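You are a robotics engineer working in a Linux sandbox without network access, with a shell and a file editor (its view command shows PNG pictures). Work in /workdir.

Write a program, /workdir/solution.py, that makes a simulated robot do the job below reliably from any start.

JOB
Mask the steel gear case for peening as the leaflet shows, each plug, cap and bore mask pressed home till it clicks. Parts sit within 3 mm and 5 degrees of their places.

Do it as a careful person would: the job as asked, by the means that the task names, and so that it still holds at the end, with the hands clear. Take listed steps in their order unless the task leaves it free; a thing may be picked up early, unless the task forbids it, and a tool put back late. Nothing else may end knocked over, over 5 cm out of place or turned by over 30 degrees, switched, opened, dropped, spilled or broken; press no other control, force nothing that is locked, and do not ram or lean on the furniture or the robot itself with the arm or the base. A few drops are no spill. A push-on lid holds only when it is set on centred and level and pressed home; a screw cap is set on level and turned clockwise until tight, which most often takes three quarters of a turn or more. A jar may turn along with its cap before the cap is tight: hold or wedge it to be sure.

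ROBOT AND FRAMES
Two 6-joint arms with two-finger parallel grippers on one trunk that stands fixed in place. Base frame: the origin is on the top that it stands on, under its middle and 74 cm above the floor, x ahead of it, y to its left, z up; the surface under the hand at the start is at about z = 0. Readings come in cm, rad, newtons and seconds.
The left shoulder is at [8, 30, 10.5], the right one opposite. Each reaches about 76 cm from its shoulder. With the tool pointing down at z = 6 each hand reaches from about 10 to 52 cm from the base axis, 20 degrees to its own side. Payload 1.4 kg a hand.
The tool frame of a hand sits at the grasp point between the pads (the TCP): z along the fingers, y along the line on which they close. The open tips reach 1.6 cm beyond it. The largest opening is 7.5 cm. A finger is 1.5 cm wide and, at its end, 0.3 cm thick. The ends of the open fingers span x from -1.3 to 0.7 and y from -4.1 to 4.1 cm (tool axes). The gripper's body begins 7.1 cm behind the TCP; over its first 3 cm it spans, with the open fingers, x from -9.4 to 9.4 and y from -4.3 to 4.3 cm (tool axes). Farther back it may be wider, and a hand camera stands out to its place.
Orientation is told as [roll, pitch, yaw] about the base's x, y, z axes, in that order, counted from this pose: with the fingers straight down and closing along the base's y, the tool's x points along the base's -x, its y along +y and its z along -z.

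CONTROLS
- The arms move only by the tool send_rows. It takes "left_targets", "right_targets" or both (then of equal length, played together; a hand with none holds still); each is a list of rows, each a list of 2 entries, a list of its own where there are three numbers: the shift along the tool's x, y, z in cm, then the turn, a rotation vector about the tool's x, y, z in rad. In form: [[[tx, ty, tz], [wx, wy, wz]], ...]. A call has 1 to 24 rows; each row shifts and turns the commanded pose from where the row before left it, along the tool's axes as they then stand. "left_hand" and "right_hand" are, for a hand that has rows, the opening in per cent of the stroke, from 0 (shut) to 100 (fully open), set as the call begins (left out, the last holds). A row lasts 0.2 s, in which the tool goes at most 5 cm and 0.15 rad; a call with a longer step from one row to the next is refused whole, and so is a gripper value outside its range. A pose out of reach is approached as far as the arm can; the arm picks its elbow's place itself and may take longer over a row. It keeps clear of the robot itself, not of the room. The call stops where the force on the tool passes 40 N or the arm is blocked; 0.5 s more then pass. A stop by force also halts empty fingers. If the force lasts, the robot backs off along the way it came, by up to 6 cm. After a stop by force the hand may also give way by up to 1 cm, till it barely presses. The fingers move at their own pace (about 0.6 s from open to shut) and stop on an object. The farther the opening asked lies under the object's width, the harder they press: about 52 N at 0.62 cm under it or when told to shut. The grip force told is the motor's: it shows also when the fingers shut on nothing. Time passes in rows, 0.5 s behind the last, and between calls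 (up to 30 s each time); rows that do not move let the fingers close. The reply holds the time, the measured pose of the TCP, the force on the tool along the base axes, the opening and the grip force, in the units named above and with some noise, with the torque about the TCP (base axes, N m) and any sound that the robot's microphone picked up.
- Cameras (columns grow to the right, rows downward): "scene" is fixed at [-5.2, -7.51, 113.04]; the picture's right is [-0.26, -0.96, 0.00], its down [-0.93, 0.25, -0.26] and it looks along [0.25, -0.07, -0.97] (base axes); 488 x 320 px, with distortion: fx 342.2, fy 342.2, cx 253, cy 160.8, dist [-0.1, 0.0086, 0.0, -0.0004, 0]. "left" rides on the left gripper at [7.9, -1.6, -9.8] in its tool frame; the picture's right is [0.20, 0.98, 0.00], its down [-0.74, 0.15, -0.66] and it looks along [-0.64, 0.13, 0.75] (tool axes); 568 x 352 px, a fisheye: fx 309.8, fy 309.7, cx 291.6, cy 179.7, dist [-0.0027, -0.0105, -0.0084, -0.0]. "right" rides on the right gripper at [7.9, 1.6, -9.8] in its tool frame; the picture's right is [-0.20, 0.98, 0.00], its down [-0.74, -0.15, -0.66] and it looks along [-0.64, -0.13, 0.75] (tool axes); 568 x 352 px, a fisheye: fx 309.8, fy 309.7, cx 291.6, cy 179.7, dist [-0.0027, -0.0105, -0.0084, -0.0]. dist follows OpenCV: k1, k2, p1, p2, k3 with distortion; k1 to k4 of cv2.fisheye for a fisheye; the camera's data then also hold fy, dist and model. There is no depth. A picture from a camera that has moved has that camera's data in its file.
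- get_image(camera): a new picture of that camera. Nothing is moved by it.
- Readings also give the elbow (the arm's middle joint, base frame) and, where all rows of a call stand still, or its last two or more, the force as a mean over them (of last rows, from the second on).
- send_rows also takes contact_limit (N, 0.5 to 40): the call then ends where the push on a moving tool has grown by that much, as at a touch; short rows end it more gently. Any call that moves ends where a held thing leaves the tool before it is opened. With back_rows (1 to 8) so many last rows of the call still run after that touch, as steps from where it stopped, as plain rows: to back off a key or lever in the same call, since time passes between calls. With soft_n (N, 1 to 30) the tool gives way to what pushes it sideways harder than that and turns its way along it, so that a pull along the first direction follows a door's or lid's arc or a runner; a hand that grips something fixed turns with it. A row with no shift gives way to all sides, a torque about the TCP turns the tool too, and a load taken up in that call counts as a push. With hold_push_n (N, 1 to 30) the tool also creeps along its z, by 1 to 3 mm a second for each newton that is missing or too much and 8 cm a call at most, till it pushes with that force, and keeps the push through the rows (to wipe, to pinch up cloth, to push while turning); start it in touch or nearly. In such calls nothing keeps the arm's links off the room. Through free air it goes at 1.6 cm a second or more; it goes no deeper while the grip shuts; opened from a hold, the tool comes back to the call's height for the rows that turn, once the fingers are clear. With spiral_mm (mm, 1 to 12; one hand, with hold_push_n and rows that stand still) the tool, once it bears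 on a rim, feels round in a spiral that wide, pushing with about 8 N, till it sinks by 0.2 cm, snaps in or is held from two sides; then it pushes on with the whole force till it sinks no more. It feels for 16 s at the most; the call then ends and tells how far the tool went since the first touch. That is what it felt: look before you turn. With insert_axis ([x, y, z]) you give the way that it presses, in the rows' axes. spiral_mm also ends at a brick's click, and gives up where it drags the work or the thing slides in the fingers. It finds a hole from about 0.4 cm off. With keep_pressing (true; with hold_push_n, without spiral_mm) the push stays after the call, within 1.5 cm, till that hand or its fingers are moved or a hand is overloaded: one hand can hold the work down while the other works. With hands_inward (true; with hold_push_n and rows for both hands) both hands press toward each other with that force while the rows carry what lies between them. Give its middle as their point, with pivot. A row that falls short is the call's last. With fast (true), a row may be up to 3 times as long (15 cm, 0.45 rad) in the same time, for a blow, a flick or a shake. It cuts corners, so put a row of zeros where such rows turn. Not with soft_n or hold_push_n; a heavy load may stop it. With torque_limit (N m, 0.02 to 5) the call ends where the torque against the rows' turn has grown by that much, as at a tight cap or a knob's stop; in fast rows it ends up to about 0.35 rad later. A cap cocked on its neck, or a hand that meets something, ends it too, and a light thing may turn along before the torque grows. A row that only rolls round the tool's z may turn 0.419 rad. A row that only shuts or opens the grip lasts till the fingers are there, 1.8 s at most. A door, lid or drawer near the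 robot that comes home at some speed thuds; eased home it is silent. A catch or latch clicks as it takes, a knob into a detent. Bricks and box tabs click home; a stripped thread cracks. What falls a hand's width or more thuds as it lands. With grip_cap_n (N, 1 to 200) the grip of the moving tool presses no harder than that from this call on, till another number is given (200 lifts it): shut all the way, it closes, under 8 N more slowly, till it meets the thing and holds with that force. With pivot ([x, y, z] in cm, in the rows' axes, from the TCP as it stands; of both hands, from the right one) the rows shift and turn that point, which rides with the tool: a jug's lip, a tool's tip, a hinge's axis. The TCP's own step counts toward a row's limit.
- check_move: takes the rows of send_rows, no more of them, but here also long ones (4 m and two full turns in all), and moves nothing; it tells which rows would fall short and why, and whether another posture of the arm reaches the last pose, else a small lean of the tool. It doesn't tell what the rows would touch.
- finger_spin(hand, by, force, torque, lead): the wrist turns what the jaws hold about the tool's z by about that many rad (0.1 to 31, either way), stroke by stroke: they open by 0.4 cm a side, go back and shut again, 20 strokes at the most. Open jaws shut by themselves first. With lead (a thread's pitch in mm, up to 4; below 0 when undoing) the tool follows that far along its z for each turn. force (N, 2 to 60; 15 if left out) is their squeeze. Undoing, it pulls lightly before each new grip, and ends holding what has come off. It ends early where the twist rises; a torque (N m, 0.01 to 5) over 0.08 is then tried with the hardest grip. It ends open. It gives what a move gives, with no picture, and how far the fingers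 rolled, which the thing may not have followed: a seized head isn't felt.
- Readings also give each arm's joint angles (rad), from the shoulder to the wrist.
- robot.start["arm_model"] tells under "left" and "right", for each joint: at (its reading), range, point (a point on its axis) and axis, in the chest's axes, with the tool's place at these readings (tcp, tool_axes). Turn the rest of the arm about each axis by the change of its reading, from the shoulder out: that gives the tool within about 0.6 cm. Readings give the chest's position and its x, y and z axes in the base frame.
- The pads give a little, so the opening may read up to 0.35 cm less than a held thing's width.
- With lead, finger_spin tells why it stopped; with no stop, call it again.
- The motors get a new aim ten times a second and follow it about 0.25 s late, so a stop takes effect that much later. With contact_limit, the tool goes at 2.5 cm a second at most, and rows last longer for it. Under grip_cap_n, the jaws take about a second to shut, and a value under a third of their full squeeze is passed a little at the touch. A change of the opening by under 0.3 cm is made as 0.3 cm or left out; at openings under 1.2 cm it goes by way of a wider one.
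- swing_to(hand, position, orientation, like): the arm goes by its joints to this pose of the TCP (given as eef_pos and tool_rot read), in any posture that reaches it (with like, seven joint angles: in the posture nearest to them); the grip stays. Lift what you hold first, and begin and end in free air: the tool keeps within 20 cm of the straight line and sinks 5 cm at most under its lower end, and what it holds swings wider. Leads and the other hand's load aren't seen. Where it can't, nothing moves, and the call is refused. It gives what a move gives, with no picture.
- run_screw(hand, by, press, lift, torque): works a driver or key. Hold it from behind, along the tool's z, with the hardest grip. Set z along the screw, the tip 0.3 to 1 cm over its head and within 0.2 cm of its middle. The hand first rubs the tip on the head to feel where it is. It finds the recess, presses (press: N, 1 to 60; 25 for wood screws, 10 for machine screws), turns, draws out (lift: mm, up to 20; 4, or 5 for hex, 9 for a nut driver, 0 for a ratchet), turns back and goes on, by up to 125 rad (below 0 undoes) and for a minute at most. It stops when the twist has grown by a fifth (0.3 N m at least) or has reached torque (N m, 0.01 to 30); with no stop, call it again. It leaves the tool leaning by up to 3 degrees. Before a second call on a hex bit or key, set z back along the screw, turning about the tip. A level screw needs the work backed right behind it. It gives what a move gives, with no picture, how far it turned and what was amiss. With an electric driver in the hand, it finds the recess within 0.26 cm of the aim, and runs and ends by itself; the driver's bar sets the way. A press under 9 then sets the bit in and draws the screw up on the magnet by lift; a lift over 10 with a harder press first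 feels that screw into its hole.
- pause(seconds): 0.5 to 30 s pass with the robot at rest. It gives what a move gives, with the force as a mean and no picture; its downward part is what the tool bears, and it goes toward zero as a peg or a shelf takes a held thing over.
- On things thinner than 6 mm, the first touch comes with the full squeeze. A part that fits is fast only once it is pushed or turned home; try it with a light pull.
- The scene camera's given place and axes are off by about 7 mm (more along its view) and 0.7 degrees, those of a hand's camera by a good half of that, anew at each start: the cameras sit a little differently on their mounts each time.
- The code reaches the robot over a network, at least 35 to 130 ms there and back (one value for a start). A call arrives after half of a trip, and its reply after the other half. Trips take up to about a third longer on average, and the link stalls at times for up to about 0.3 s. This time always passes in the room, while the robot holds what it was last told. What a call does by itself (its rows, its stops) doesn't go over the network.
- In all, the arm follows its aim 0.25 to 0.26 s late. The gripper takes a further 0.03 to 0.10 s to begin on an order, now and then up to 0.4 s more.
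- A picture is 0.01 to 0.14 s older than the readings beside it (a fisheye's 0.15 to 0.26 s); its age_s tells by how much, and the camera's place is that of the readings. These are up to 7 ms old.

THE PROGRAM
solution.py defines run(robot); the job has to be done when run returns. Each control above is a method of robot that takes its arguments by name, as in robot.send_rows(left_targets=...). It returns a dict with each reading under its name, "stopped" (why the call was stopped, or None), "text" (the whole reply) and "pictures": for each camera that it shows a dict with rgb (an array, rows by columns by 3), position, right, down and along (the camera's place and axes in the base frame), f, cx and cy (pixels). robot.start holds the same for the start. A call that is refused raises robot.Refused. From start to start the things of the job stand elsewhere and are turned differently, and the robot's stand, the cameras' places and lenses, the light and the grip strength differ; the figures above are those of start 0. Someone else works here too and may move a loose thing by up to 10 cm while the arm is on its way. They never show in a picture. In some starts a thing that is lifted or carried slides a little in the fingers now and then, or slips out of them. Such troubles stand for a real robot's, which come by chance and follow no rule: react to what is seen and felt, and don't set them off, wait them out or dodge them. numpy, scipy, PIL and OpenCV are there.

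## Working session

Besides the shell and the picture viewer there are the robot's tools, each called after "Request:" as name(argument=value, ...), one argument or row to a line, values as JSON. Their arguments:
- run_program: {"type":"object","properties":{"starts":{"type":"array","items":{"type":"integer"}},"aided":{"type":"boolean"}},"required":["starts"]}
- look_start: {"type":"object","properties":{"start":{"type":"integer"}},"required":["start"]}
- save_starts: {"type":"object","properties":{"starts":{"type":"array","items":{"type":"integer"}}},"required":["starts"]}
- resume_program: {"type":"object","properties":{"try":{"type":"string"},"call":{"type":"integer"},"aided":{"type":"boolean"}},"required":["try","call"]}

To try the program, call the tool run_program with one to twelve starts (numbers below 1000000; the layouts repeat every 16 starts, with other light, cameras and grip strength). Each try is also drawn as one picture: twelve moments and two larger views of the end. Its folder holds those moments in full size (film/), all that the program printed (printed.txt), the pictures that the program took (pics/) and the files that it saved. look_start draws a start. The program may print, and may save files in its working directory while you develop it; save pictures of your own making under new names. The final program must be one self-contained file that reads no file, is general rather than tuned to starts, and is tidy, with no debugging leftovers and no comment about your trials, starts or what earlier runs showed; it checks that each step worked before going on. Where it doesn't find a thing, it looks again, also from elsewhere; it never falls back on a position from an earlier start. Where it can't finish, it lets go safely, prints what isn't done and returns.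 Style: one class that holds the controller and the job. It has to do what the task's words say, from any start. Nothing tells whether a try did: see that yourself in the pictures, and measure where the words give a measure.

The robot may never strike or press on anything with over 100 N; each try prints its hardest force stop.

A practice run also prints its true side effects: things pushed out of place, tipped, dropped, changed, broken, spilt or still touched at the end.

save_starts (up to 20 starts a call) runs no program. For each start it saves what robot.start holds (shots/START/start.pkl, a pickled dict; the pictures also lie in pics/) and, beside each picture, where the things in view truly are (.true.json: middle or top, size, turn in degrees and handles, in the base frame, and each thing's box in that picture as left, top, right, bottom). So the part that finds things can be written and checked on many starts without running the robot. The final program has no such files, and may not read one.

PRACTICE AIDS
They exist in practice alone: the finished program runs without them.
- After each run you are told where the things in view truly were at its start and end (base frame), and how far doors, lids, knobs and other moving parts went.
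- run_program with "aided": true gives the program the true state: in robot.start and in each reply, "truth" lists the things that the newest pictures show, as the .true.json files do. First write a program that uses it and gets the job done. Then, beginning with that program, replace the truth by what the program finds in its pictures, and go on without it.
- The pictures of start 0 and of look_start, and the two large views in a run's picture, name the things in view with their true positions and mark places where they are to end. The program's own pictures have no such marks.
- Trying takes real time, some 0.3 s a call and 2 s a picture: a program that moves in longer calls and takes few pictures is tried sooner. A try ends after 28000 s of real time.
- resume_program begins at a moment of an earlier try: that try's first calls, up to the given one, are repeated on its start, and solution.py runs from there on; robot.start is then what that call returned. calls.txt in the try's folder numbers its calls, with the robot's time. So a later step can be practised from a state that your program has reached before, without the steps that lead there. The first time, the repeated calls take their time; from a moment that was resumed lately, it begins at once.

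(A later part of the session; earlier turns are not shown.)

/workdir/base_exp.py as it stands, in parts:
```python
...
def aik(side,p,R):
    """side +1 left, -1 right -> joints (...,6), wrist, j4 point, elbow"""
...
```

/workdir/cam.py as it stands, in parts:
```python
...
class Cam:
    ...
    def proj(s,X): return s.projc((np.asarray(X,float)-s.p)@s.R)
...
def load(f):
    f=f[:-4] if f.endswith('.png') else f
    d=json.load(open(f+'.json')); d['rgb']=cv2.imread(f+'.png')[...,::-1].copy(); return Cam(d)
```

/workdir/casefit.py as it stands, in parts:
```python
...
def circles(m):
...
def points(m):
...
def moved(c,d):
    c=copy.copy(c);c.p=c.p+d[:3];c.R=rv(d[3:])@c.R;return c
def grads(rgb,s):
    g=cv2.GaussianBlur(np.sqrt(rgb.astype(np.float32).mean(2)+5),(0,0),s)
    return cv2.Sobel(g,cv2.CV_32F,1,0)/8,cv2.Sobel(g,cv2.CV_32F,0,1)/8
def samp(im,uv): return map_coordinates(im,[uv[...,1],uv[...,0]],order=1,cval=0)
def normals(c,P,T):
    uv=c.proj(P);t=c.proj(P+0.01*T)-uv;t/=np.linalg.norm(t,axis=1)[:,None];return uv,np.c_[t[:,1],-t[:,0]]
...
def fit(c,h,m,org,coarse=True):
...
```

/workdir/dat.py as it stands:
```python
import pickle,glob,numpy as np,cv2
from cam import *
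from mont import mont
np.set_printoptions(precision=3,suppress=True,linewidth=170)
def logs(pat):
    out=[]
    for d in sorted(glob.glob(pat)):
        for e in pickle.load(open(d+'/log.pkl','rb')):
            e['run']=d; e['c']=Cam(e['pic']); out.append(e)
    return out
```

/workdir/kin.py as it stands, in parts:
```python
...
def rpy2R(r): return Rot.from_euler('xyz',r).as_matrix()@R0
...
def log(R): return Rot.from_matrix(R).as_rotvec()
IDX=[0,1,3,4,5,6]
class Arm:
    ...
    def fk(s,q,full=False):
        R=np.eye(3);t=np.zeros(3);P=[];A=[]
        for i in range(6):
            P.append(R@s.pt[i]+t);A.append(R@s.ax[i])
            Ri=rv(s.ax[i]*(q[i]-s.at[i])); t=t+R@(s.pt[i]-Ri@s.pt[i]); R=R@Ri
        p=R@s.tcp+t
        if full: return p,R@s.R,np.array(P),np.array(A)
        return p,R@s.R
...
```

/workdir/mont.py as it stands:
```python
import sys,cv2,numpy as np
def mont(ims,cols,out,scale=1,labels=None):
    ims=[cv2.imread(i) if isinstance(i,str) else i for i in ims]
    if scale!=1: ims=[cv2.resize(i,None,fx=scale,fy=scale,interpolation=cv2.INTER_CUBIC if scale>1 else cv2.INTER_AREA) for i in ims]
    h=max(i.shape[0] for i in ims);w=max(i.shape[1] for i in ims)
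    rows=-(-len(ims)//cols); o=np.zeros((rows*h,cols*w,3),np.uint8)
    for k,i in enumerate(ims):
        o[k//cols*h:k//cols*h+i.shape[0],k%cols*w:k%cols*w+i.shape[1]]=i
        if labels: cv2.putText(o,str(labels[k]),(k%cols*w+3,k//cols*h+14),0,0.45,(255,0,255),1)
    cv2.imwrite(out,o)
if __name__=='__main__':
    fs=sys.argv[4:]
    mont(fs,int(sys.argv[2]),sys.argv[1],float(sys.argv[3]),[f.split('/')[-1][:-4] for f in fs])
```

Request:
run_program(
  starts=[4,13],
  aided=true,
)

```text
start 4: the program ran to its end; ended at 90 s after 133 calls; force stops 0; side effects: none; picture: runs/006_start4/film.png
truly, at the start (base frame, cm): large bore mask middle [46.0, 20.8, 1.7], turned -26.0 degrees; small bore mask middle [20.0, -62.5, 1.7], turned 13.0 degrees; red masking plug middle [18.0, -18.6, 0.7], turned 140.0 degrees; red masking plug middle [45.7, -3.3, 0.7], turned 38.0 degrees; red masking plug middle [31.1, 24.8, 0.7], turned 162.0 degrees; red masking plug middle [45.1, -49.0, 0.7], turned -134.0 degrees; red masking plug middle [46.4, -27.6, 0.7], turned -16.0 degrees; red masking plug middle [25.2, -33.6, 0.7], turned -121.0 degrees; yellow masking plug middle [17.7, 10.2, 1.0], turned 32.0 degrees; yellow masking plug middle [16.6, 28.2, 1.0], turned 62.0 degrees; yellow masking plug middle [46.4, -15.5, 1.0], turned 52.0 degrees; yellow masking plug middle [17.0, -55.1, 1.0], turned -76.0 degrees; blue masking cap middle [42.9, 9.9, 0.7], turned -8.0 degrees; blue masking cap middle [37.7, 14.8, 2.3], turned 142.0 degrees; blue masking cap middle [21.8, -29.1, 0.7], turned -162.0 degrees; blue masking cap middle [19.6, -25.1, 0.7], turned 19.0 degrees
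truly, at the end (base frame, cm): large bore mask middle [46.0, 20.8, 1.7], turned -26.0 degrees; small bore mask middle [20.0, -62.5, 1.7], turned 13.0 degrees; red masking plug middle [18.0, -18.6, 0.7], turned 140.0 degrees; red masking plug middle [45.7, -3.3, 0.7], turned 38.0 degrees; red masking plug middle [31.1, 24.8, 0.7], turned 162.0 degrees; red masking plug middle [45.1, -49.0, 0.7], turned -134.0 degrees; red masking plug middle [46.4, -27.6, 0.7], turned -16.0 degrees; red masking plug middle [25.2, -33.6, 0.7], turned -121.0 degrees; yellow masking plug middle [17.7, 10.2, 1.0], turned 32.0 degrees; yellow masking plug middle [16.6, 28.2, 1.0], turned 62.0 degrees; yellow masking plug middle [46.4, -15.5, 1.0], turned 52.0 degrees; yellow masking plug middle [17.0, -55.1, 1.0], turned -76.0 degrees; blue masking cap middle [42.9, 9.9, 0.7], turned -8.0 degrees; blue masking cap middle [37.7, 14.8, 2.3], turned 142.0 degrees; blue masking cap middle [21.8, -29.1, 0.7], turned -162.0 degrees; blue masking cap middle [19.6, -25.1, 0.7], turned 19.0 degrees

start 13: the program ran to its end; ended at 91 s after 133 calls; force stops 0; side effects: none; picture: runs/006_start13/film.png
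truly, at the start (base frame, cm): large bore mask middle [40.4, 4.2, 1.7], turned -98.0 degrees; small bore mask middle [37.7, -62.5, 1.7], turned 167.0 degrees; red masking plug middle [37.2, 25.5, 0.8], turned 63.0 degrees; red masking plug middle [37.9, 18.6, 0.7], turned -16.0 degrees; red masking plug middle [17.6, -12.3, 0.7], turned 112.0 degrees; red masking plug middle [52.1, -40.4, 0.7], turned -129.0 degrees; red masking plug middle [45.3, -43.2, 0.7], turned 7.0 degrees; red masking plug middle [20.4, -19.8, 0.7], turned -89.0 degrees; yellow masking plug middle [46.3, 16.0, 1.0], turned -55.0 degrees; yellow masking plug middle [31.8, 8.2, 1.0], turned 170.0 degrees; yellow masking plug middle [14.0, -34.2, 1.0], turned -87.0 degrees; yellow masking plug middle [18.1, -40.3, 1.0], turned -138.0 degrees; blue masking cap middle [21.1, 13.7, 2.3], turned -143.0 degrees; blue masking cap middle [28.9, 25.0, 0.7], turned -10.0 degrees; blue masking cap middle [40.0, -54.2, 0.7], turned -103.0 degrees; blue masking cap middle [38.7, -47.0, 0.6], turned -2.0 degrees
truly, at the end (base frame, cm): large bore mask middle [40.4, 4.2, 1.7], turned -98.0 degrees; small bore mask middle [37.7, -62.5, 1.7], turned 167.0 degrees; red masking plug middle [37.2, 25.5, 0.8], turned 63.0 degrees; red masking plug middle [37.9, 18.6, 0.7], turned -16.0 degrees; red masking plug middle [17.6, -12.3, 0.7], turned 112.0 degrees; red masking plug middle [52.1, -40.4, 0.7], turned -129.0 degrees; red masking plug middle [45.3, -43.2, 0.7], turned 7.0 degrees; red masking plug middle [20.4, -19.8, 0.7], turned -89.0 degrees; yellow masking plug middle [46.3, 16.0, 1.0], turned -55.0 degrees; yellow masking plug middle [31.8, 8.2, 1.0], turned 170.0 degrees; yellow masking plug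 middle [14.0, -34.2, 1.0], turned -87.0 degrees; yellow masking plug middle [18.1, -40.3, 1.0], turned -138.0 degrees; blue masking cap middle [21.1, 13.7, 2.3], turned -143.0 degrees; blue masking cap middle [28.9, 25.0, 0.7], turned -10.0 degrees; blue masking cap middle [40.0, -54.2, 0.7], turned -103.0 degrees; blue masking cap middle [38.7, -47.0, 0.6], turned -2.0 degrees
```

```bash
cd /workdir; cat > cal1.py <<'E'
from casefit import *
from kin import *
m=dict(xr=6.4,y1=2.2,y2=6.6,y3=11.0,ye=11.6,xe=2.1,yb=4.5,ys=-5.4,zb=3.0,zbore=3.0,zp=1.5,zd=4.1,zs=5.0,rr=1.04,hr=0.34,ry=1.34,hy=0.64,rs=1.1,rd=1.0,ps=0.3,pd=0.4,Rb=3.89,hb=2.94,Rs=3.09,hs=2.14,rc=2.0,ox=0.,oy=0.)
out={}
for s in(4,13):
    L=logs(f'runs/006_start{s}')
    c=[t['centre'] for e in L for t in e['truth'] if t['name'].startswith('steel')];org=np.array(c[0])*[1,1,0];print(org)
    for e in L[1:]:
        f=fit(e['c'],e['cam'],m,org);e['true']=(f[0].p,f[0].R);e['n']=(np.abs(f[5])<0.6).sum();e['frac']=(np.abs(f[5])<0.6).mean()
    out[s]=L[1:]
pickle.dump(out,open('tmp/cal.pkl','wb'))
E
python3 cal1.py; cat > cal2.py <<'E'
from casefit import *
from kin import *
D=pickle.load(open('tmp/cal.pkl','rb'))
for s,L in D.items():
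    st=pickle.load(open(f'shots/{s}/start.pkl','rb'))
    for h in('left','right'):
        a=Arm(st,h);E=[e for e in L if e['cam']==h and e['frac']>0.7 and e['n']>150]
        print(s,h,len(E),[round(e['frac'],1) for e in L if e['cam']==h and e['frac']<=0.7])
        rows=[]
        for e in E:
            q=np.array(e['read'][h+'_joint angles'])[IDX];p,R,P,A=a.fk(q,True);c=e['c']
            J=np.vstack([np.cross(A,c.p-P).T,A.T]);err=np.r_[e['true'][0]-c.p,log(e['true'][1]@c.R.T)]
            M=np.zeros((6,6));M[:3,:3]=R;M[3:,3:]=R
            g=np.array([0,0,-1.]);com=p-8*R[:,2]-4*R[:,0]
            tau=np.array([np.cross(com-P[i],g)@A[i] for i in range(6)])
            rows.append((J,M,err,q,tau))
        W=np.diag([1,1,1,15,15,15.])
        for name in('off','off+mount','+sag','+sag+gain'):
            def X(r):
                J,M,err,q,tau=r
                return np.hstack([J]+([M] if name!='off' else [])+([J*tau/30] if 'sag' in name else [])+([J*(q-a.at)] if 'gain' in name else []))
            A_=np.vstack([W@X(r) for r in rows]);b=np.concatenate([W@r[2] for r in rows])
            pri=np.r_[[2]*6,[.4]*3,[15]*3,[3]*12][:A_.shape[1]]
            x=np.linalg.lstsq(np.vstack([A_,np.diag(pri)]),np.r_[b,0*pri],rcond=None)[0]
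            res=np.array([r[2]-X(r)@x for r in rows])
            print('  ',name,'rms cm',res[:,:3].std(0),'deg',np.degrees(res[:,3:].std(0)),'dq',np.degrees(x[:6]).round(1),x[6:9].round(2),np.degrees(x[12:]).round(1))
            if name=='+sag' and s==4 and h=='right':
                for r,d in zip(rows,res): print('      ',r[3].round(2),np.degrees(np.linalg.solve(r[0],d)).round(2))
E
python3 cal2.py
```

```text
Traceback (most recent call last):
  File "/workdir/cal1.py", line 7, in <module>
    c=[t['centre'] for e in L for t in e['truth'] if t['name'].startswith('steel')];org=np.array(c[0])*[1,1,0];print(org)
                                                                                                 ~^^^
IndexError: list index out of range
Traceback (most recent call last):
  File "/workdir/cal2.py", line 3, in <module>
    D=pickle.load(open('tmp/cal.pkl','rb'))
                  ~~~~^^^^^^^^^^^^^^^^^^^^
FileNotFoundError: [Errno 2] No such file or directory: 'tmp/cal.pkl'
```

```bash
cd /workdir; cat > findcase.py <<'E'
from casefit import *
from kin import rv
m=dict(xr=6.4,y1=2.2,y2=6.6,y3=11.0,ye=11.6,xe=2.1,yb=4.5,ys=-5.4,zb=3.0,zbore=3.0,zp=1.5,zd=4.1,zs=5.0,rr=1.04,hr=0.34,ry=1.34,hy=0.64,rs=1.1,rd=1.0,ps=0.3,pd=0.4,Rb=3.89,hb=2.94,Rs=3.09,hs=2.14,rc=2.0,ox=0.,oy=0.)
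def find(c):
    P,T,I=points(m);k=np.array([i==99 or circles(m)[i][3]>0.9 for i in I]);P=P[k][::2];T=T[k][::2]
    G=grads(c.rgb,0.9);best=[]
    d=np.mgrid[20:45:0.4,-40:25:0.4].reshape(2,-1).T;d=np.c_[d,0*d[:,0]]
    uv,n=normals(c,P+[32,-10,0],T)
    q=np.round(c.proj(P[None]+d[:,None])).astype(int);x=np.clip(q[...,0],0,487);y=np.clip(q[...,1],0,319)
    sc=(np.minimum(np.abs(G[0][y,x]*n[:,0]+G[1][y,x]*n[:,1]),0.5)-np.minimum(np.abs(G[0][y,x]*n[:,1]-G[1][y,x]*n[:,0]),0.5)).mean(1)
    k=sc.argmax();return d[k],sc[k],sc[np.linalg.norm(d-d[k],axis=1)>2].max()
if __name__=='__main__':
    for s in range(16): print(s,find(load(f'shots/{s}/pics/000_scene')))
E
python3 findcase.py; sed -i "s/    c=\[t\['centre'\].*/    from findcase import find; org=find(L[0]['c'])[0];print(org)/" cal1.py; python3 cal1.py
sed -i "s/return np.hstack(\[J\]+/return np.hstack([J,np.eye(6)[:,:2]]+/; s/pri=np.r_\[\[2\]\*6,/pri=np.r_[[2]*6,.1,.1,/; s/x\[6:9\].round(2),np.degrees(x\[12:\])/x[6:11].round(2),np.degrees(x[14:])/" cal2.py; python3 cal2.py
```

```text
0 (array([ 32.8, -25.6,   0. ]), np.float64(0.19988276037863043), np.float64(0.11257840463071092))
1 (array([ 33.6, -15.6,   0. ]), np.float64(0.25809635686402854), np.float64(0.13062006640433477))
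2 (array([ 33.2, -25.6,   0. ]), np.float64(0.16753706446812178), np.float64(0.09951826598781698))
3 (array([ 32., -28.,   0.]), np.float64(0.15236044377100436), np.float64(0.06969213094791636))
4 (array([ 32.8, -15.2,   0. ]), np.float64(0.2936470345789287), np.float64(0.1082718057521211))
5 (array([ 33.6, -25.2,   0. ]), np.float64(0.2506061624625893), np.float64(0.10817826589265758))
6 (array([ 28. , -25.2,   0. ]), np.float64(0.23160597499803098), np.float64(0.09640313907418828))
7 (array([ 32.8, -27.2,   0. ]), np.float64(0.3058880398916458), np.float64(0.11333100768782067))
8 (array([ 31.2, -25.2,   0. ]), np.float64(0.14373781466437877), np.float64(0.0760192779710365))
9 (array([ 32.4, -27.6,   0. ]), np.float64(0.3172072634556166), np.float64(0.12680826662551237))
10 (array([33.6,  3.6,  0. ]), np.float64(0.2297080840657966), np.float64(0.11241788534849827))
11 (array([31.6, 14. ,  0. ]), np.float64(0.31703180149699167), np.float64(0.11338640831891662))
12 (array([ 31.6, -20.4,   0. ]), np.float64(0.2080825773879627), np.float64(0.10634226425284297))
13 (array([ 32.4, -16.4,   0. ]), np.float64(0.314360982959089), np.float64(0.11068520805449544))
14 (array([ 33.2, -26.8,   0. ]), np.float64(0.13140224389745778), np.float64(0.07752414482174254))
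15 (array([ 33.6, -22. ,   0. ]), np.float64(0.26616287124493665), np.float64(0.09056038038489782))
[ 32.8 -15.2   0. ]
[ 32.4 -16.4   0. ]
4 left 15 [np.float64(0.7), np.float64(0.7), np.float64(0.7), np.float64(0.6), np.float64(0.7), np.float64(0.7), np.float64(0.6), np.float64(0.7), np.float64(0.7)]
   off rms cm [0.106 0.068 0.111] deg [0.125 0.126 0.209] dq [-1.   0.8 -0.  -0.7 -0.8 -0.4] [-0.27  0.94] []
   off+mount rms cm [0.084 0.05  0.108] deg [0.103 0.075 0.231] dq [-0.9  0.9 -0.1 -0.6 -0.9 -0.2] [-0.23  0.95 -0.04  0.1   0.02] []
   +sag rms cm [0.078 0.038 0.076] deg [0.078 0.133 0.228] dq [-0.6 -1.   0.9 -1.  -0.8 -0. ] [-0.03  0.92 -0.04  0.09 -0.02] [ 0.   1.2 -0.5  1.1 -1.   0.3]
   +sag+gain rms cm [0.066 0.028 0.064] deg [0.124 0.132 0.174] dq [-1.1  0.   0.2 -0.9 -0.8  0.2] [ 0.07  0.79 -0.    0.1   0.07] [-0.   0.2  0.5  0.3  0.   0.1  0.4  1.1 -0.1 -0.3  0.3 -0.3]
4 right 22 [np.float64(0.7), np.float64(0.7)]
   off rms cm [0.093 0.154 0.056] deg [0.484 0.408 0.187] dq [ 1.  -0.8 -0.  -1.   1.8 -0. ] [-0.22  0.85] []
   off+mount rms cm [0.048 0.058 0.053] deg [0.154 0.125 0.175] dq [ 0.4  0.  -0.4 -1.2  1.7 -0.6] [-0.54  1.05  0.26 -0.03 -0.2 ] []
   +sag rms cm [0.037 0.05  0.039] deg [0.157 0.098 0.161] dq [ 0.3 -0.5 -0.9 -1.1  1.6 -0.6] [-0.55  1.06  0.27 -0.04 -0.14] [0.  0.4 0.4 1.7 1.5 0.1]
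       [ 0.73  0.5   1.34  1.38  1.76 -0.79] [-0.01  0.15 -0.25  0.13  0.15  0.26]
       [ 0.71 -0.09  1.99  0.91  1.78 -1.45] [ 0.2  -0.07  0.02 -0.04 -0.08 -0.04]
       [ 0.73 -0.09  1.99  0.92  1.79 -1.43] [-0.05 -0.01 -0.02  0.01 -0.08 -0.05]
       [ 0.64  0.01  1.88  1.1   1.39 -0.46] [-0.01 -0.26  0.18 -0.09 -0.04 -0.19]
       [ 0.66 -0.21  2.09  1.06  1.59 -1.02] [-0.16 -0.12  0.05  0.05 -0.08  0.01]
       [ 0.65 -0.19  2.09  1.05  1.59 -1.04] [ 0.05 -0.21  0.17 -0.04 -0.14 -0.14]
       [ 1.08  0.04  1.84  1.38  2.02 -0.62] [ 0.06  0.16  0.16 -0.03  0.17  0.28]
       [0.56 0.13 1.73 1.11 1.21 1.4 ] [ 0.11  0.2  -0.3   0.24  0.24  0.01]
       [0.55 0.13 1.73 1.12 1.21 1.39] [ 0.13  0.17 -0.23  0.04  0.26 -0.04]
       [0.6  0.16 1.63 1.42 1.48 0.22] [-0.26 -0.09  0.02 -0.06 -0.01  0.02]
       [0.43 0.24 1.61 1.31 1.48 1.6 ] [ 0.04 -0.1   0.01  0.03  0.07 -0.07]
       [0.41 0.26 1.57 1.33 1.48 1.59] [ 0.04 -0.17 -0.    0.01 -0.02 -0.06]
       [ 1.15  0.4   1.6   1.31  2.18 -0.3 ] [-0.08  0.45 -0.2   0.29  0.13  0.21]
       [ 0.72  0.24  1.68  1.22  1.78 -0.21] [-0.01 -0.01  0.03 -0.03  0.01 -0.  ]
       [ 0.72  0.24  1.69  1.22  1.78 -0.2 ] [-0.16  0.02  0.01  0.05  0.03 -0.01]
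       [0.3  0.22 1.81 1.1  1.   1.92] [-0.02  0.33 -0.43  0.48 -0.03 -0.16]
       [ 0.91  0.12  1.74  1.14  1.89 -1.07] [-0.06  0.08  0.04  0.11  0.07  0.02]
       [0.55 0.15 1.68 1.27 1.44 0.07] [-0.1  -0.09 -0.04  0.05 -0.04 -0.08]
       [0.55 0.15 1.67 1.28 1.44 0.07] [-0.01 -0.13  0.03  0.   -0.07 -0.08]
       [0.45 0.11 1.78 1.18 1.32 0.99] [-0.03 -0.01 -0.08  0.03 -0.01 -0.13]
       [ 0.68  0.31  1.57  1.41  1.66 -0.13] [-0.2   0.01 -0.06 -0.08 -0.04  0.09]
       [ 0.68  0.33  1.53  1.42  1.66 -0.14] [ 0.09  0.02 -0.02 -0.13 -0.08  0.08]
   +sag+gain rms cm [0.038 0.047 0.037] deg [0.165 0.082 0.144] dq [ 0.5  0.  -1.4 -1.   1.6 -0.6] [-0.66  0.97  0.26 -0.04 -0.09] [-0.   0.3  0.3  0.7  0.3  0.  -0.2  0.2  0.5 -0.2 -0.5  0. ]
13 left 13 [np.float64(0.6), np.float64(0.6), np.float64(0.6), np.float64(0.5), np.float64(0.6), np.float64(0.4), np.float64(0.4), np.float64(0.5), np.float64(0.7), np.float64(0.6), np.float64(0.7)]
   off rms cm [0.186 0.334 0.112] deg [0.287 0.18  0.133] dq [ 0.8  1.4 -3.  -0.2  2.9  3.2] [-1.83 -0.15] []
   off+mount rms cm [0.057 0.048 0.036] deg [0.103 0.076 0.138] dq [ 0.9  0.2 -0.7 -1.4  2.6  3.1] [-1.09 -0.21  0.46 -0.41 -0.09] []
   +sag rms cm [0.057 0.041 0.023] deg [0.082 0.063 0.128] dq [ 1.  -0.5 -1.  -1.5  2.7  3.2] [-1.03 -0.21  0.46 -0.42 -0.09] [0.  0.4 0.4 0.5 0.7 0.1]
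   +sag+gain rms cm [0.052 0.037 0.022] deg [0.065 0.047 0.083] dq [ 0.7 -0.5 -0.9 -1.4  2.7  3.3] [-1.05 -0.25  0.49 -0.43 -0.03] [-0.   0.4  0.2  0.   0.  -0.   0.2  0.2  0.1 -0.5 -0.3 -0.2]
13 right 22 [np.float64(0.4), np.float64(0.7)]
   off rms cm [0.34  0.525 0.193] deg [0.457 0.667 0.232] dq [ 3.4 -2.3 -0.6  0.1  2.8  0.9] [-0.18 -0.84] []
   off+mount rms cm [0.063 0.071 0.051] deg [0.162 0.148 0.18 ] dq [ 1.   0.1 -1.1 -1.6  2.6 -1.6] [-1.23 -0.06  1.02  0.24 -0.82] []
   +sag rms cm [0.052 0.061 0.037] deg [0.163 0.135 0.161] dq [ 0.9 -0.7 -1.2 -1.5  2.6 -1.6] [-1.21 -0.02  1.02  0.24 -0.77] [0.  0.6 0.1 1.9 1.8 0.2]
   +sag+gain rms cm [0.052 0.057 0.038] deg [0.156 0.104 0.145] dq [ 1.1  0.6 -2.1 -1.3  2.6 -1.6] [-1.29 -0.11  1.01  0.23 -0.68] [ 0.  -0.5  0.6  0.2  0.1  0.1 -0.1  0.9  0.4 -0.7 -0.7  0. ]
```

```bash
cd /workdir
python3 - <<'E'
from dat import *
import json
def lc(v): v=np.asarray(v,float)+4; return np.round([np.log(v[0]/v[1]),np.log(v[2]/v[1])],2)
for cam in('scene','right'):
  for s in range(0,16,2):
    c=load(f'shots/{s}/pics/000_{cam}');T=json.load(open(f'shots/{s}/pics/000_{cam}.true.json'))['things']
    hsv=cv2.cvtColor(c.rgb.astype(np.float32)/255,cv2.COLOR_RGB2HSV)
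    g=np.mgrid[10:48:1,-60:20:1].reshape(2,-1).T;uv=c.proj(np.c_[g,0*g[:,0]]).round().astype(int)
    ok=(uv>=0).all(1)&(uv[:,0]<c.rgb.shape[1])&(uv[:,1]<c.rgb.shape[0]);w=hsv[uv[ok,1],uv[ok,0]];w=w[(w[:,1]>.25)&(w[:,2]>.3)&(w[:,0]<60)]
    out=f"{cam} {s} wood H{np.percentile(w[:,0],[3,50,97]).round(0)} S{np.percentile(w[:,1],[5,50,97]).round(2)}"
    seen={}
    for t in T:
        if 'box' not in t: continue
        n=t['name'][:3];x0,y0,x1,y1=np.array(t['box'])
        if x0<0 or y0<0 or x1>=hsv.shape[1] or y1>=hsv.shape[0] or n in('ste','lea','mas'): continue
        p=hsv[y0:y1+1,x0:x1+1].reshape(-1,3)
        k=np.argsort(p[:,1]) if n=='whi' else np.argsort(-p[:,1]) if n not in('blu','lar') else np.argsort(np.abs(p[:,0]-(220 if n=='blu' else 130))-50*p[:,1])
        seen.setdefault(n,[]).append(np.median(p[k[:max(3,len(k)//8)]],0))
    for n,v in seen.items():
        v=np.array(v);v[:,0]=(v[:,0]+30)%360-30;out+=f" |{n} H{np.median(v[:,0]):.0f} S{v[:,1].min():.2f}-{v[:,1].max():.2f}"
    print(out)
E
```

```text
scene 0 wood H[28. 31. 34.] S[0.33 0.41 0.48] |lar H130 S0.48-0.48 |sma H23 S0.87-0.87 |red H10 S0.67-0.75 |yel H43 S0.74-0.79 |blu H223 S0.49-0.55
scene 2 wood H[28. 31. 33.] S[0.33 0.39 0.45] |lar H133 S0.52-0.52 |sma H22 S0.85-0.85 |red H9 S0.72-0.82 |yel H43 S0.72-0.85 |blu H222 S0.56-0.63
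scene 4 wood H[31. 34. 37.] S[0.31 0.39 0.54] |lar H132 S0.57-0.57 |sma H24 S0.92-0.92 |red H11 S0.72-0.95 |yel H44 S0.80-0.88 |blu H220 S0.56-0.61
scene 6 wood H[27. 31. 32.] S[0.33 0.45 0.55] |lar H129 S0.49-0.49 |sma H20 S0.79-0.79 |red H12 S0.78-0.84 |yel H38 S0.82-0.84 |blu H223 S0.47-0.55 |whi H31 S0.27-0.27
scene 8 wood H[26. 30. 31.] S[0.35 0.45 0.56] |lar H127 S0.58-0.58 |sma H20 S0.85-0.85 |red H11 S0.74-0.83 |yel H39 S0.75-0.85 |blu H223 S0.52-0.54
scene 10 wood H[32. 35. 38.] S[0.36 0.44 0.54] |lar H132 S0.57-0.57 |sma H22 S0.97-0.97 |red H12 S0.68-0.77 |yel H45 S0.77-0.92 |blu H220 S0.54-0.63
scene 12 wood H[24. 30. 32.] S[0.36 0.46 0.6 ] |lar H128 S0.52-0.52 |sma H20 S0.74-0.74 |red H11 S0.76-0.76 |yel H40 S0.76-0.79 |blu H225 S0.45-0.48
scene 14 wood H[30. 33. 35.] S[0.37 0.44 0.52] |lar H130 S0.59-0.59 |sma H22 S0.85-0.85 |red H12 S0.76-0.89 |yel H43 S0.78-0.91 |blu H220 S0.53-0.58
right 0 wood H[31. 33. 34.] S[0.37 0.42 0.53] |yel H42 S0.91-1.00
right 2 wood H[28. 30. 32.] S[0.37 0.42 0.54] |red H7 S0.84-0.87 |yel H42 S0.97-0.97 |blu H221 S0.65-0.70
right 4 wood H[28. 31. 32.] S[0.47 0.53 0.67] |red H9 S0.89-0.92 |yel H40 S0.98-0.98
right 6 wood H[28. 31. 33.] S[0.4  0.47 0.58] |red H7 S0.82-0.83 |yel H41 S0.93-0.93 |blu H220 S0.67-0.67
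right 8 wood H[25. 30. 31.] S[0.41 0.48 0.58] |sma H21 S0.90-0.90 |red H7 S0.85-0.85 |yel H38 S0.98-0.98 |blu H221 S0.58-0.71
right 10 wood H[31. 33. 35.] S[0.38 0.47 0.55] |red H7 S0.78-0.82 |yel H43 S0.94-0.94 |blu H219 S0.69-0.69
right 12 wood H[28. 31. 41.] S[0.34 0.42 0.71] |red H7 S0.80-0.80 |yel H43 S0.88-0.98 |blu H221 S0.71-0.71
right 14 wood H[31. 34. 36.] S[0.36 0.42 0.64] |red H8 S0.82-0.82
```

```bash
cd /workdir; python3 - <<'E'
from dat import *
from kin import *
for s in range(0,16,3):
    st=pickle.load(open(f'shots/{s}/start.pkl','rb'))
    for h in('left','right'):
        c=Cam(st['pictures'][h]);p=np.array(st[h+'_eef_pos']);R=rpy2R(st[h+'_tool_rot'])
        print(s,h,(c.p-p)@R,np.degrees(log(R.T@c.R)),c.f,c.c,c.k)
c=load('shots/3/pics/000_right');im=(((c.rgb[110:290,130:480,::-1]/255.)**0.55)*255).astype(np.uint8)
cv2.imwrite('tmp/a.png',cv2.resize(im,None,fx=4,fy=4,interpolation=cv2.INTER_CUBIC))
E
```

```text
0 left [ 7.965 -1.737 -9.792] [-34.334 -27.919  74.806] [309.8 309.7] [291.6 179.7] [-0.003 -0.011 -0.008 -0.   ]
0 right [ 7.826  1.689 -9.723] [-29.458 -36.127  96.849] [309.8 309.7] [291.6 179.7] [-0.003 -0.011 -0.008 -0.   ]
3 left [ 7.801 -1.803 -9.774] [-34.448 -28.064  74.576] [309.8 309.7] [291.6 179.7] [-0.003 -0.011 -0.008 -0.   ]
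3 right [ 7.884  1.67  -9.715] [-29.555 -36.253  96.719] [309.8 309.7] [291.6 179.7] [-0.003 -0.011 -0.008 -0.   ]
6 left [ 7.967 -1.488 -9.762] [-34.264 -28.012  74.634] [309.8 309.7] [291.6 179.7] [-0.003 -0.011 -0.008 -0.   ]
6 right [ 7.822  1.603 -9.706] [-29.31  -36.409  96.793] [309.8 309.7] [291.6 179.7] [-0.003 -0.011 -0.008 -0.   ]
9 left [ 7.801 -1.404 -9.812] [-34.259 -27.899  74.804] [309.8 309.7] [291.6 179.7] [-0.003 -0.011 -0.008 -0.   ]
9 right [ 7.874  1.557 -9.709] [-29.367 -36.156  96.859] [309.8 309.7] [291.6 179.7] [-0.003 -0.011 -0.008 -0.   ]
12 left [ 7.752 -1.784 -9.825] [-34.323 -27.869  74.71 ] [309.8 309.7] [291.6 179.7] [-0.003 -0.011 -0.008 -0.   ]
12 right [ 7.907  1.68  -9.71 ] [-29.448 -36.171  96.822] [309.8 309.7] [291.6 179.7] [-0.003 -0.011 -0.008 -0.   ]
15 left [ 8.031 -1.693 -9.814] [-34.438 -28.04   74.681] [309.8 309.7] [291.6 179.7] [-0.003 -0.011 -0.008 -0.   ]
15 right [ 7.816  1.63  -9.691] [-29.627 -36.256  96.74 ] [309.8 309.7] [291.6 179.7] [-0.003 -0.011 -0.008 -0.   ]
```

View /workdir/tmp/a.png

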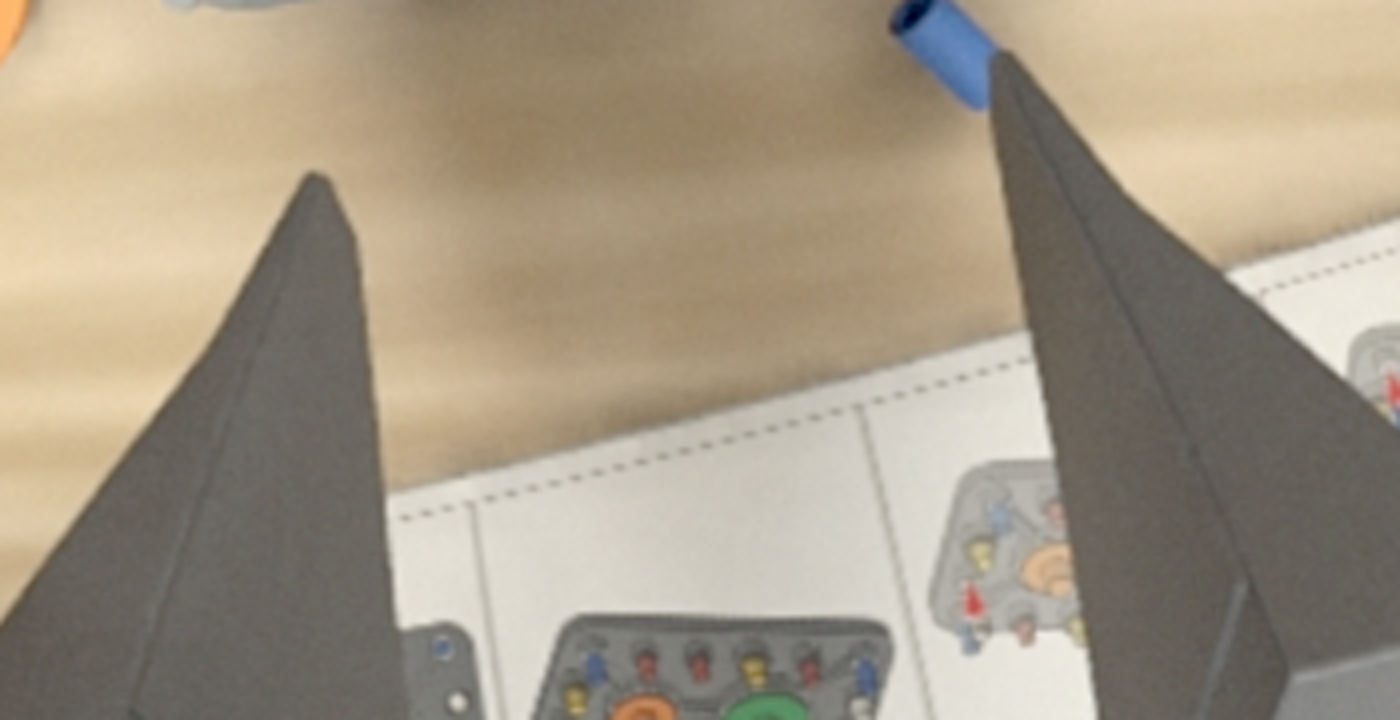

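```bash
cd /workdir; cat > fing.py <<'E'
from casefit import *
from kin import *
V=[]
for s in range(16):
    st=pickle.load(open(f'shots/{s}/start.pkl','rb'))
    for h in('left','right'):
        c=Cam(st['pictures'][h]);p=np.array(st[h+'_eef_pos']);R=rpy2R(st[h+'_tool_rot'])
        c.p=(c.p-p)@R;c.R=R.T@c.R;V.append((c,st[h+'_finger_gap'],h,s))
# outline vertices: (x, offset outward from pad, z)
x0=np.array([-4.4,-2.6,-0.4,0.25,0.6,1.9,0.7,0.7,1.6,-1.0,-4.5,-0.9,-2.4,0.7])
def verts(x):
    return np.array([[x[0],0,-2.6],[x[12],0,-0.6],[x[2],0,1.6],[0.7,0,1.6],[0.7,x[3],1.6],[x[6],x[4],x[9]],[x[7],x[5],-4.5]])
NSEG=[14,14,6,2,14,18]
def pts(x,gap):
    v=verts(x);P=[];T=[]
    for a,b,n in zip(v[:-1],v[1:],NSEG):
        t=(np.arange(n)+0.5)/n*0.84+0.08;P.append(a+t[:,None]*(b-a));T.append(np.tile((b-a)/np.linalg.norm(b-a),(n,1)))
    P=np.vstack(P)+[0,gap/2,0];T=np.vstack(T)
    return np.vstack([P,P*[1,-1,1]]),np.vstack([T,-T*[1,-1,1]])
def srch(c,P,T,w,sg):
    G=grads(c.rgb,sg);uv,n=normals(c,P,T);s=np.arange(-w,w+.01,.25);q=uv[:,None]+n[:,None]*s[:,None]
    g=(samp(G[0],q)*n[:,:1]+samp(G[1],q)*n[:,1:])*SG
    k=g.argmax(1);ok=(k>0)&(k<len(s)-1);k=np.clip(k,1,len(s)-2);i=np.arange(len(k))
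    a,b,d=g[i,k-1],g[i,k],g[i,k+1];off=s[k]+0.125*(a-d)/(a-2*b+d-1e-9)
    return ok&(b>0.4),uv+n*off[:,None],n
x=x0.copy();D=np.zeros((32,6))
P,T=pts(x,7.5);uv,n=normals(V[1][0],P,T);SG=1 if n[3,0]*(292-uv[3,0])>0 else -1
pri=np.r_[[1/.6]*3,[1/.01]*3]*0.4
for w,sg in[(22,2),(14,2),(8,1.5),(5,1),(3,.8),(2,.8),(2,.8)]:
    S=[srch(moved(c,D[i]),*pts(x,g),w,sg) for i,(c,g,h,s) in enumerate(V)]
    def res(z):
        out=[(z[:14]-x0)*.5]
        for i,(c,g,h,s) in enumerate(V):
            ok,q,n=S[i];d=z[14+6*i:][:6];out+=[((moved(c,d).proj(pts(z[:14],g)[0][ok])-q[ok])*n[ok]).sum(1),d*pri]
        return np.concatenate(out)
    sp=[np.r_[np.ones(14),np.zeros(192)][None].repeat(14,0)]
    for i in range(32):
        r=np.zeros(206);r[:14]=1;r[14+6*i:][:6]=1;sp.append(r[None].repeat(S[i][0].sum()+6,0))
    r=least_squares(res,np.r_[x,D.ravel()],loss='soft_l1',f_scale=w/8,jac_sparsity=np.vstack(sp),max_nfev=30,x_scale=np.r_[np.ones(14),np.tile([1,1,1,.03,.03,.03],32)])
    x=r.x[:14];D=r.x[14:].reshape(32,6);print(w,np.median(np.abs(r.fun)),np.mean([s[0].sum() for s in S]))
print(verts(x));print(D.mean(0),D.std(0));print(np.degrees(D[:,3:]).std(0))
for i in(8,9,26,27): print(V[i][2:],D[i,:3],np.degrees(D[i,3:]))
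ims=[]
for i in(7,12):
    c=moved(V[i][0],D[i]);im=cv2.resize((((c.rgb[...,::-1]/255.)**0.55)*255).astype(np.uint8),None,fx=3,fy=3,interpolation=cv2.INTER_CUBIC)
    for u in (c.proj(pts(x,7.5)[0])+0.5)*3-0.5: cv2.circle(im,tuple(np.round(u*8).astype(int)),10,(0,0,255),-1,cv2.LINE_AA,3)
    ims.append(im[330:870,300:1500])
mont(ims,1,'tmp/a.png')
E
time python3 fing.py
```

```text
22 0.3679429024665025 114.9375
14 0.20233409486542303 118.71875
8 0.16518249015591477 122.28125
5 0.1589163215213279 125.4375
3 0.15945718707338558 125.625
2 0.1562045721480145 124.96875
2 0.15755807819435752 124.9375
[[-3.433  0.    -2.6  ]
 [-2.189  0.    -0.6  ]
 [-0.466  0.     1.6  ]
 [ 0.7    0.     1.6  ]
 [ 0.7    0.268  1.6  ]
 [ 1.169  0.469 -1.67 ]
 [ 1.486  1.302 -4.5  ]]
[ 0.113  0.041  0.092 -0.001 -0.002 -0.002] [0.435 0.479 0.505 0.024 0.008 0.016]
[1.399 0.447 0.894]
('left', 4) [-0.112  0.495  0.229] [ 1.153 -0.2    0.85 ]
('right', 4) [ 0.419 -0.521 -0.241] [-1.272 -0.581 -1.248]
('left', 13) [ 0.679  0.001 -0.152] [1.523 0.157 0.724]
('right', 13) [ 1.077 -0.165 -1.122] [-1.39   0.103 -0.679]
real	0m21.567s
user	0m21.646s
sys	0m0.080s
```

View /workdir/tmp/a.png

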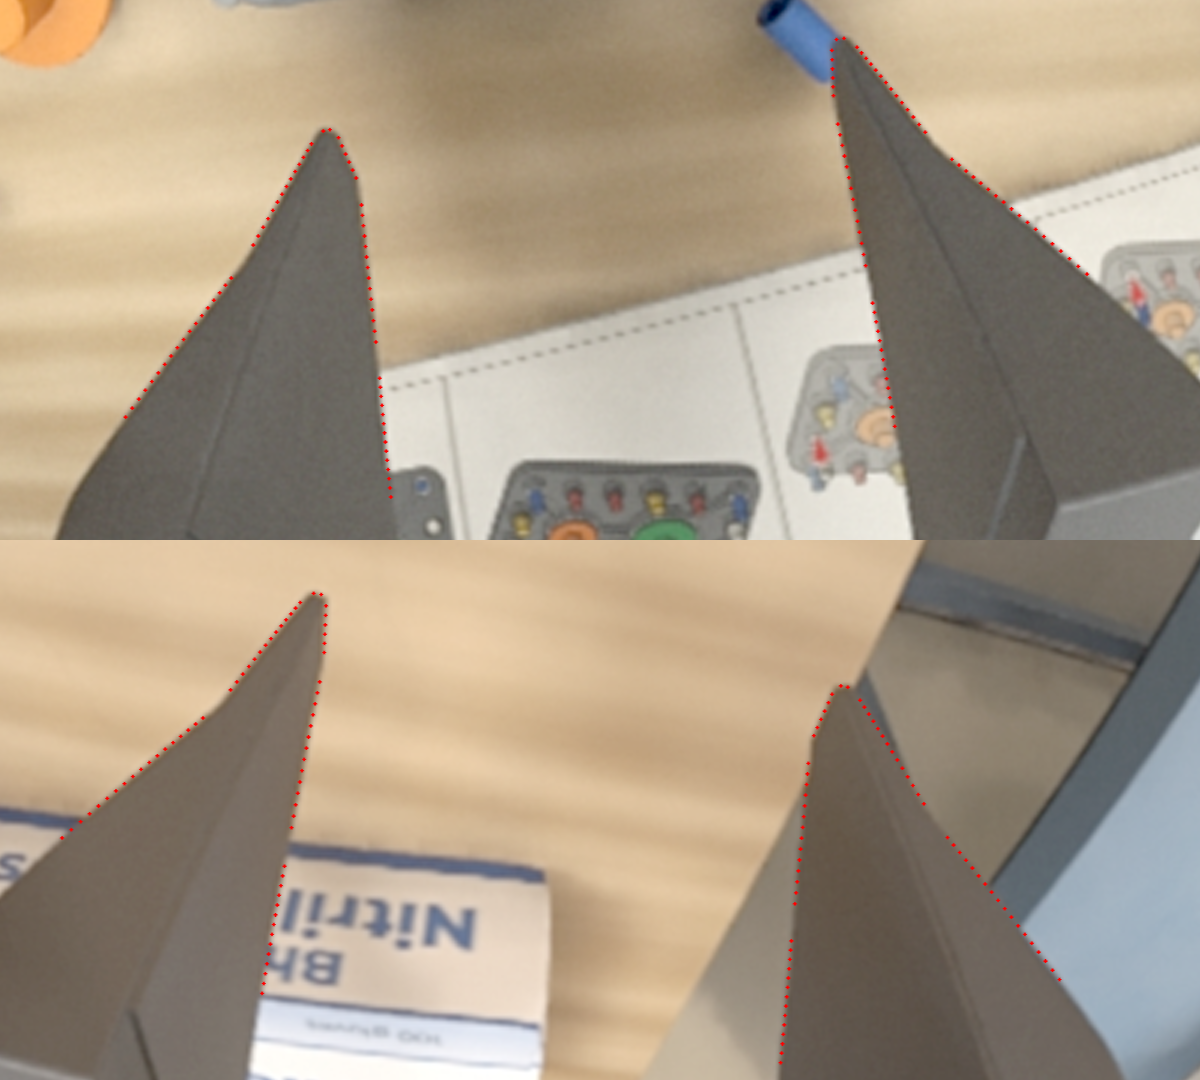

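```bash
cd /workdir; python3 - <<'E'
s=open('fing.py').read()
s=s.replace("x0=np.array([-4.4,-2.6,-0.4,0.25,0.6,1.9,0.7,0.7,1.6,-1.0,-4.5,-0.9,-2.4,0.7])","x0=np.array([[-4.2,0,-2.6],[-2.3,0,-0.6],[-0.45,0,1.6],[0.7,0,1.6],[0.7,.27,1.6],[0.7,.65,-1.5],[0.7,1.8,-4.5]]).ravel()")
s=s.replace(s[s.index("    return np.array([[x[0],0"):s.index("NSEG")],"    return x.reshape(7,3)\n")
s=s.replace(":14]",":21]").replace("14+6","21+6").replace("[14:]","[21:]").replace("ones(14)","ones(21)").replace("repeat(14,0)","repeat(21,0)").replace("206","213").replace("[1/.01]*3]*0.4","[1/.007]*3]*0.8")
s=s.replace("(z[:21]-x0)*.5","(z[:21]-x0)*np.array([1,1,9,1,1,9,1,1,3,1,1,1,1,1,1,1,1,1,1,1,9])")
s=s.replace("for i in(8,9,26,27)","print(D[::2].mean(0),D[1::2].mean(0))\nfor i in(8,9,26,27)")
open('fing.py','w').write(s)
E
python3 fing.py
```

```text
22 0.3581775640275149 114.75
14 0.20845450026679507 120.71875
8 0.15382919994839397 123.125
5 0.14856541163746928 125.75
3 0.1435489673984806 126.125
2 0.13733397641863274 125.5625
2 0.14266212469689987 125.4375
[[-3.496  0.03  -2.603]
 [-1.46  -0.105 -0.353]
 [-0.203 -0.115  1.007]
 [ 0.788 -0.108  1.026]
 [ 0.87   0.129  1.002]
 [ 0.867  0.601 -1.639]
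 [ 0.865  1.797 -4.5  ]]
[-0.02   0.062 -0.106 -0.    -0.    -0.001] [0.471 0.267 0.474 0.004 0.005 0.004]
[0.225 0.291 0.219]
[-0.018  0.132  0.022 -0.001 -0.     0.   ] [-0.022 -0.007 -0.234  0.    -0.    -0.002]
('left', 4) [-0.247  0.156  0.011] [-0.166 -0.063  0.08 ]
('right', 4) [ 0.301 -0.145 -0.418] [ 0.087 -0.596 -0.375]
('left', 13) [ 0.569 -0.437 -0.25 ] [-0.219 -0.061 -0.173]
('right', 13) [ 1.001  0.229 -1.229] [ 0.092 -0.208  0.109]
```

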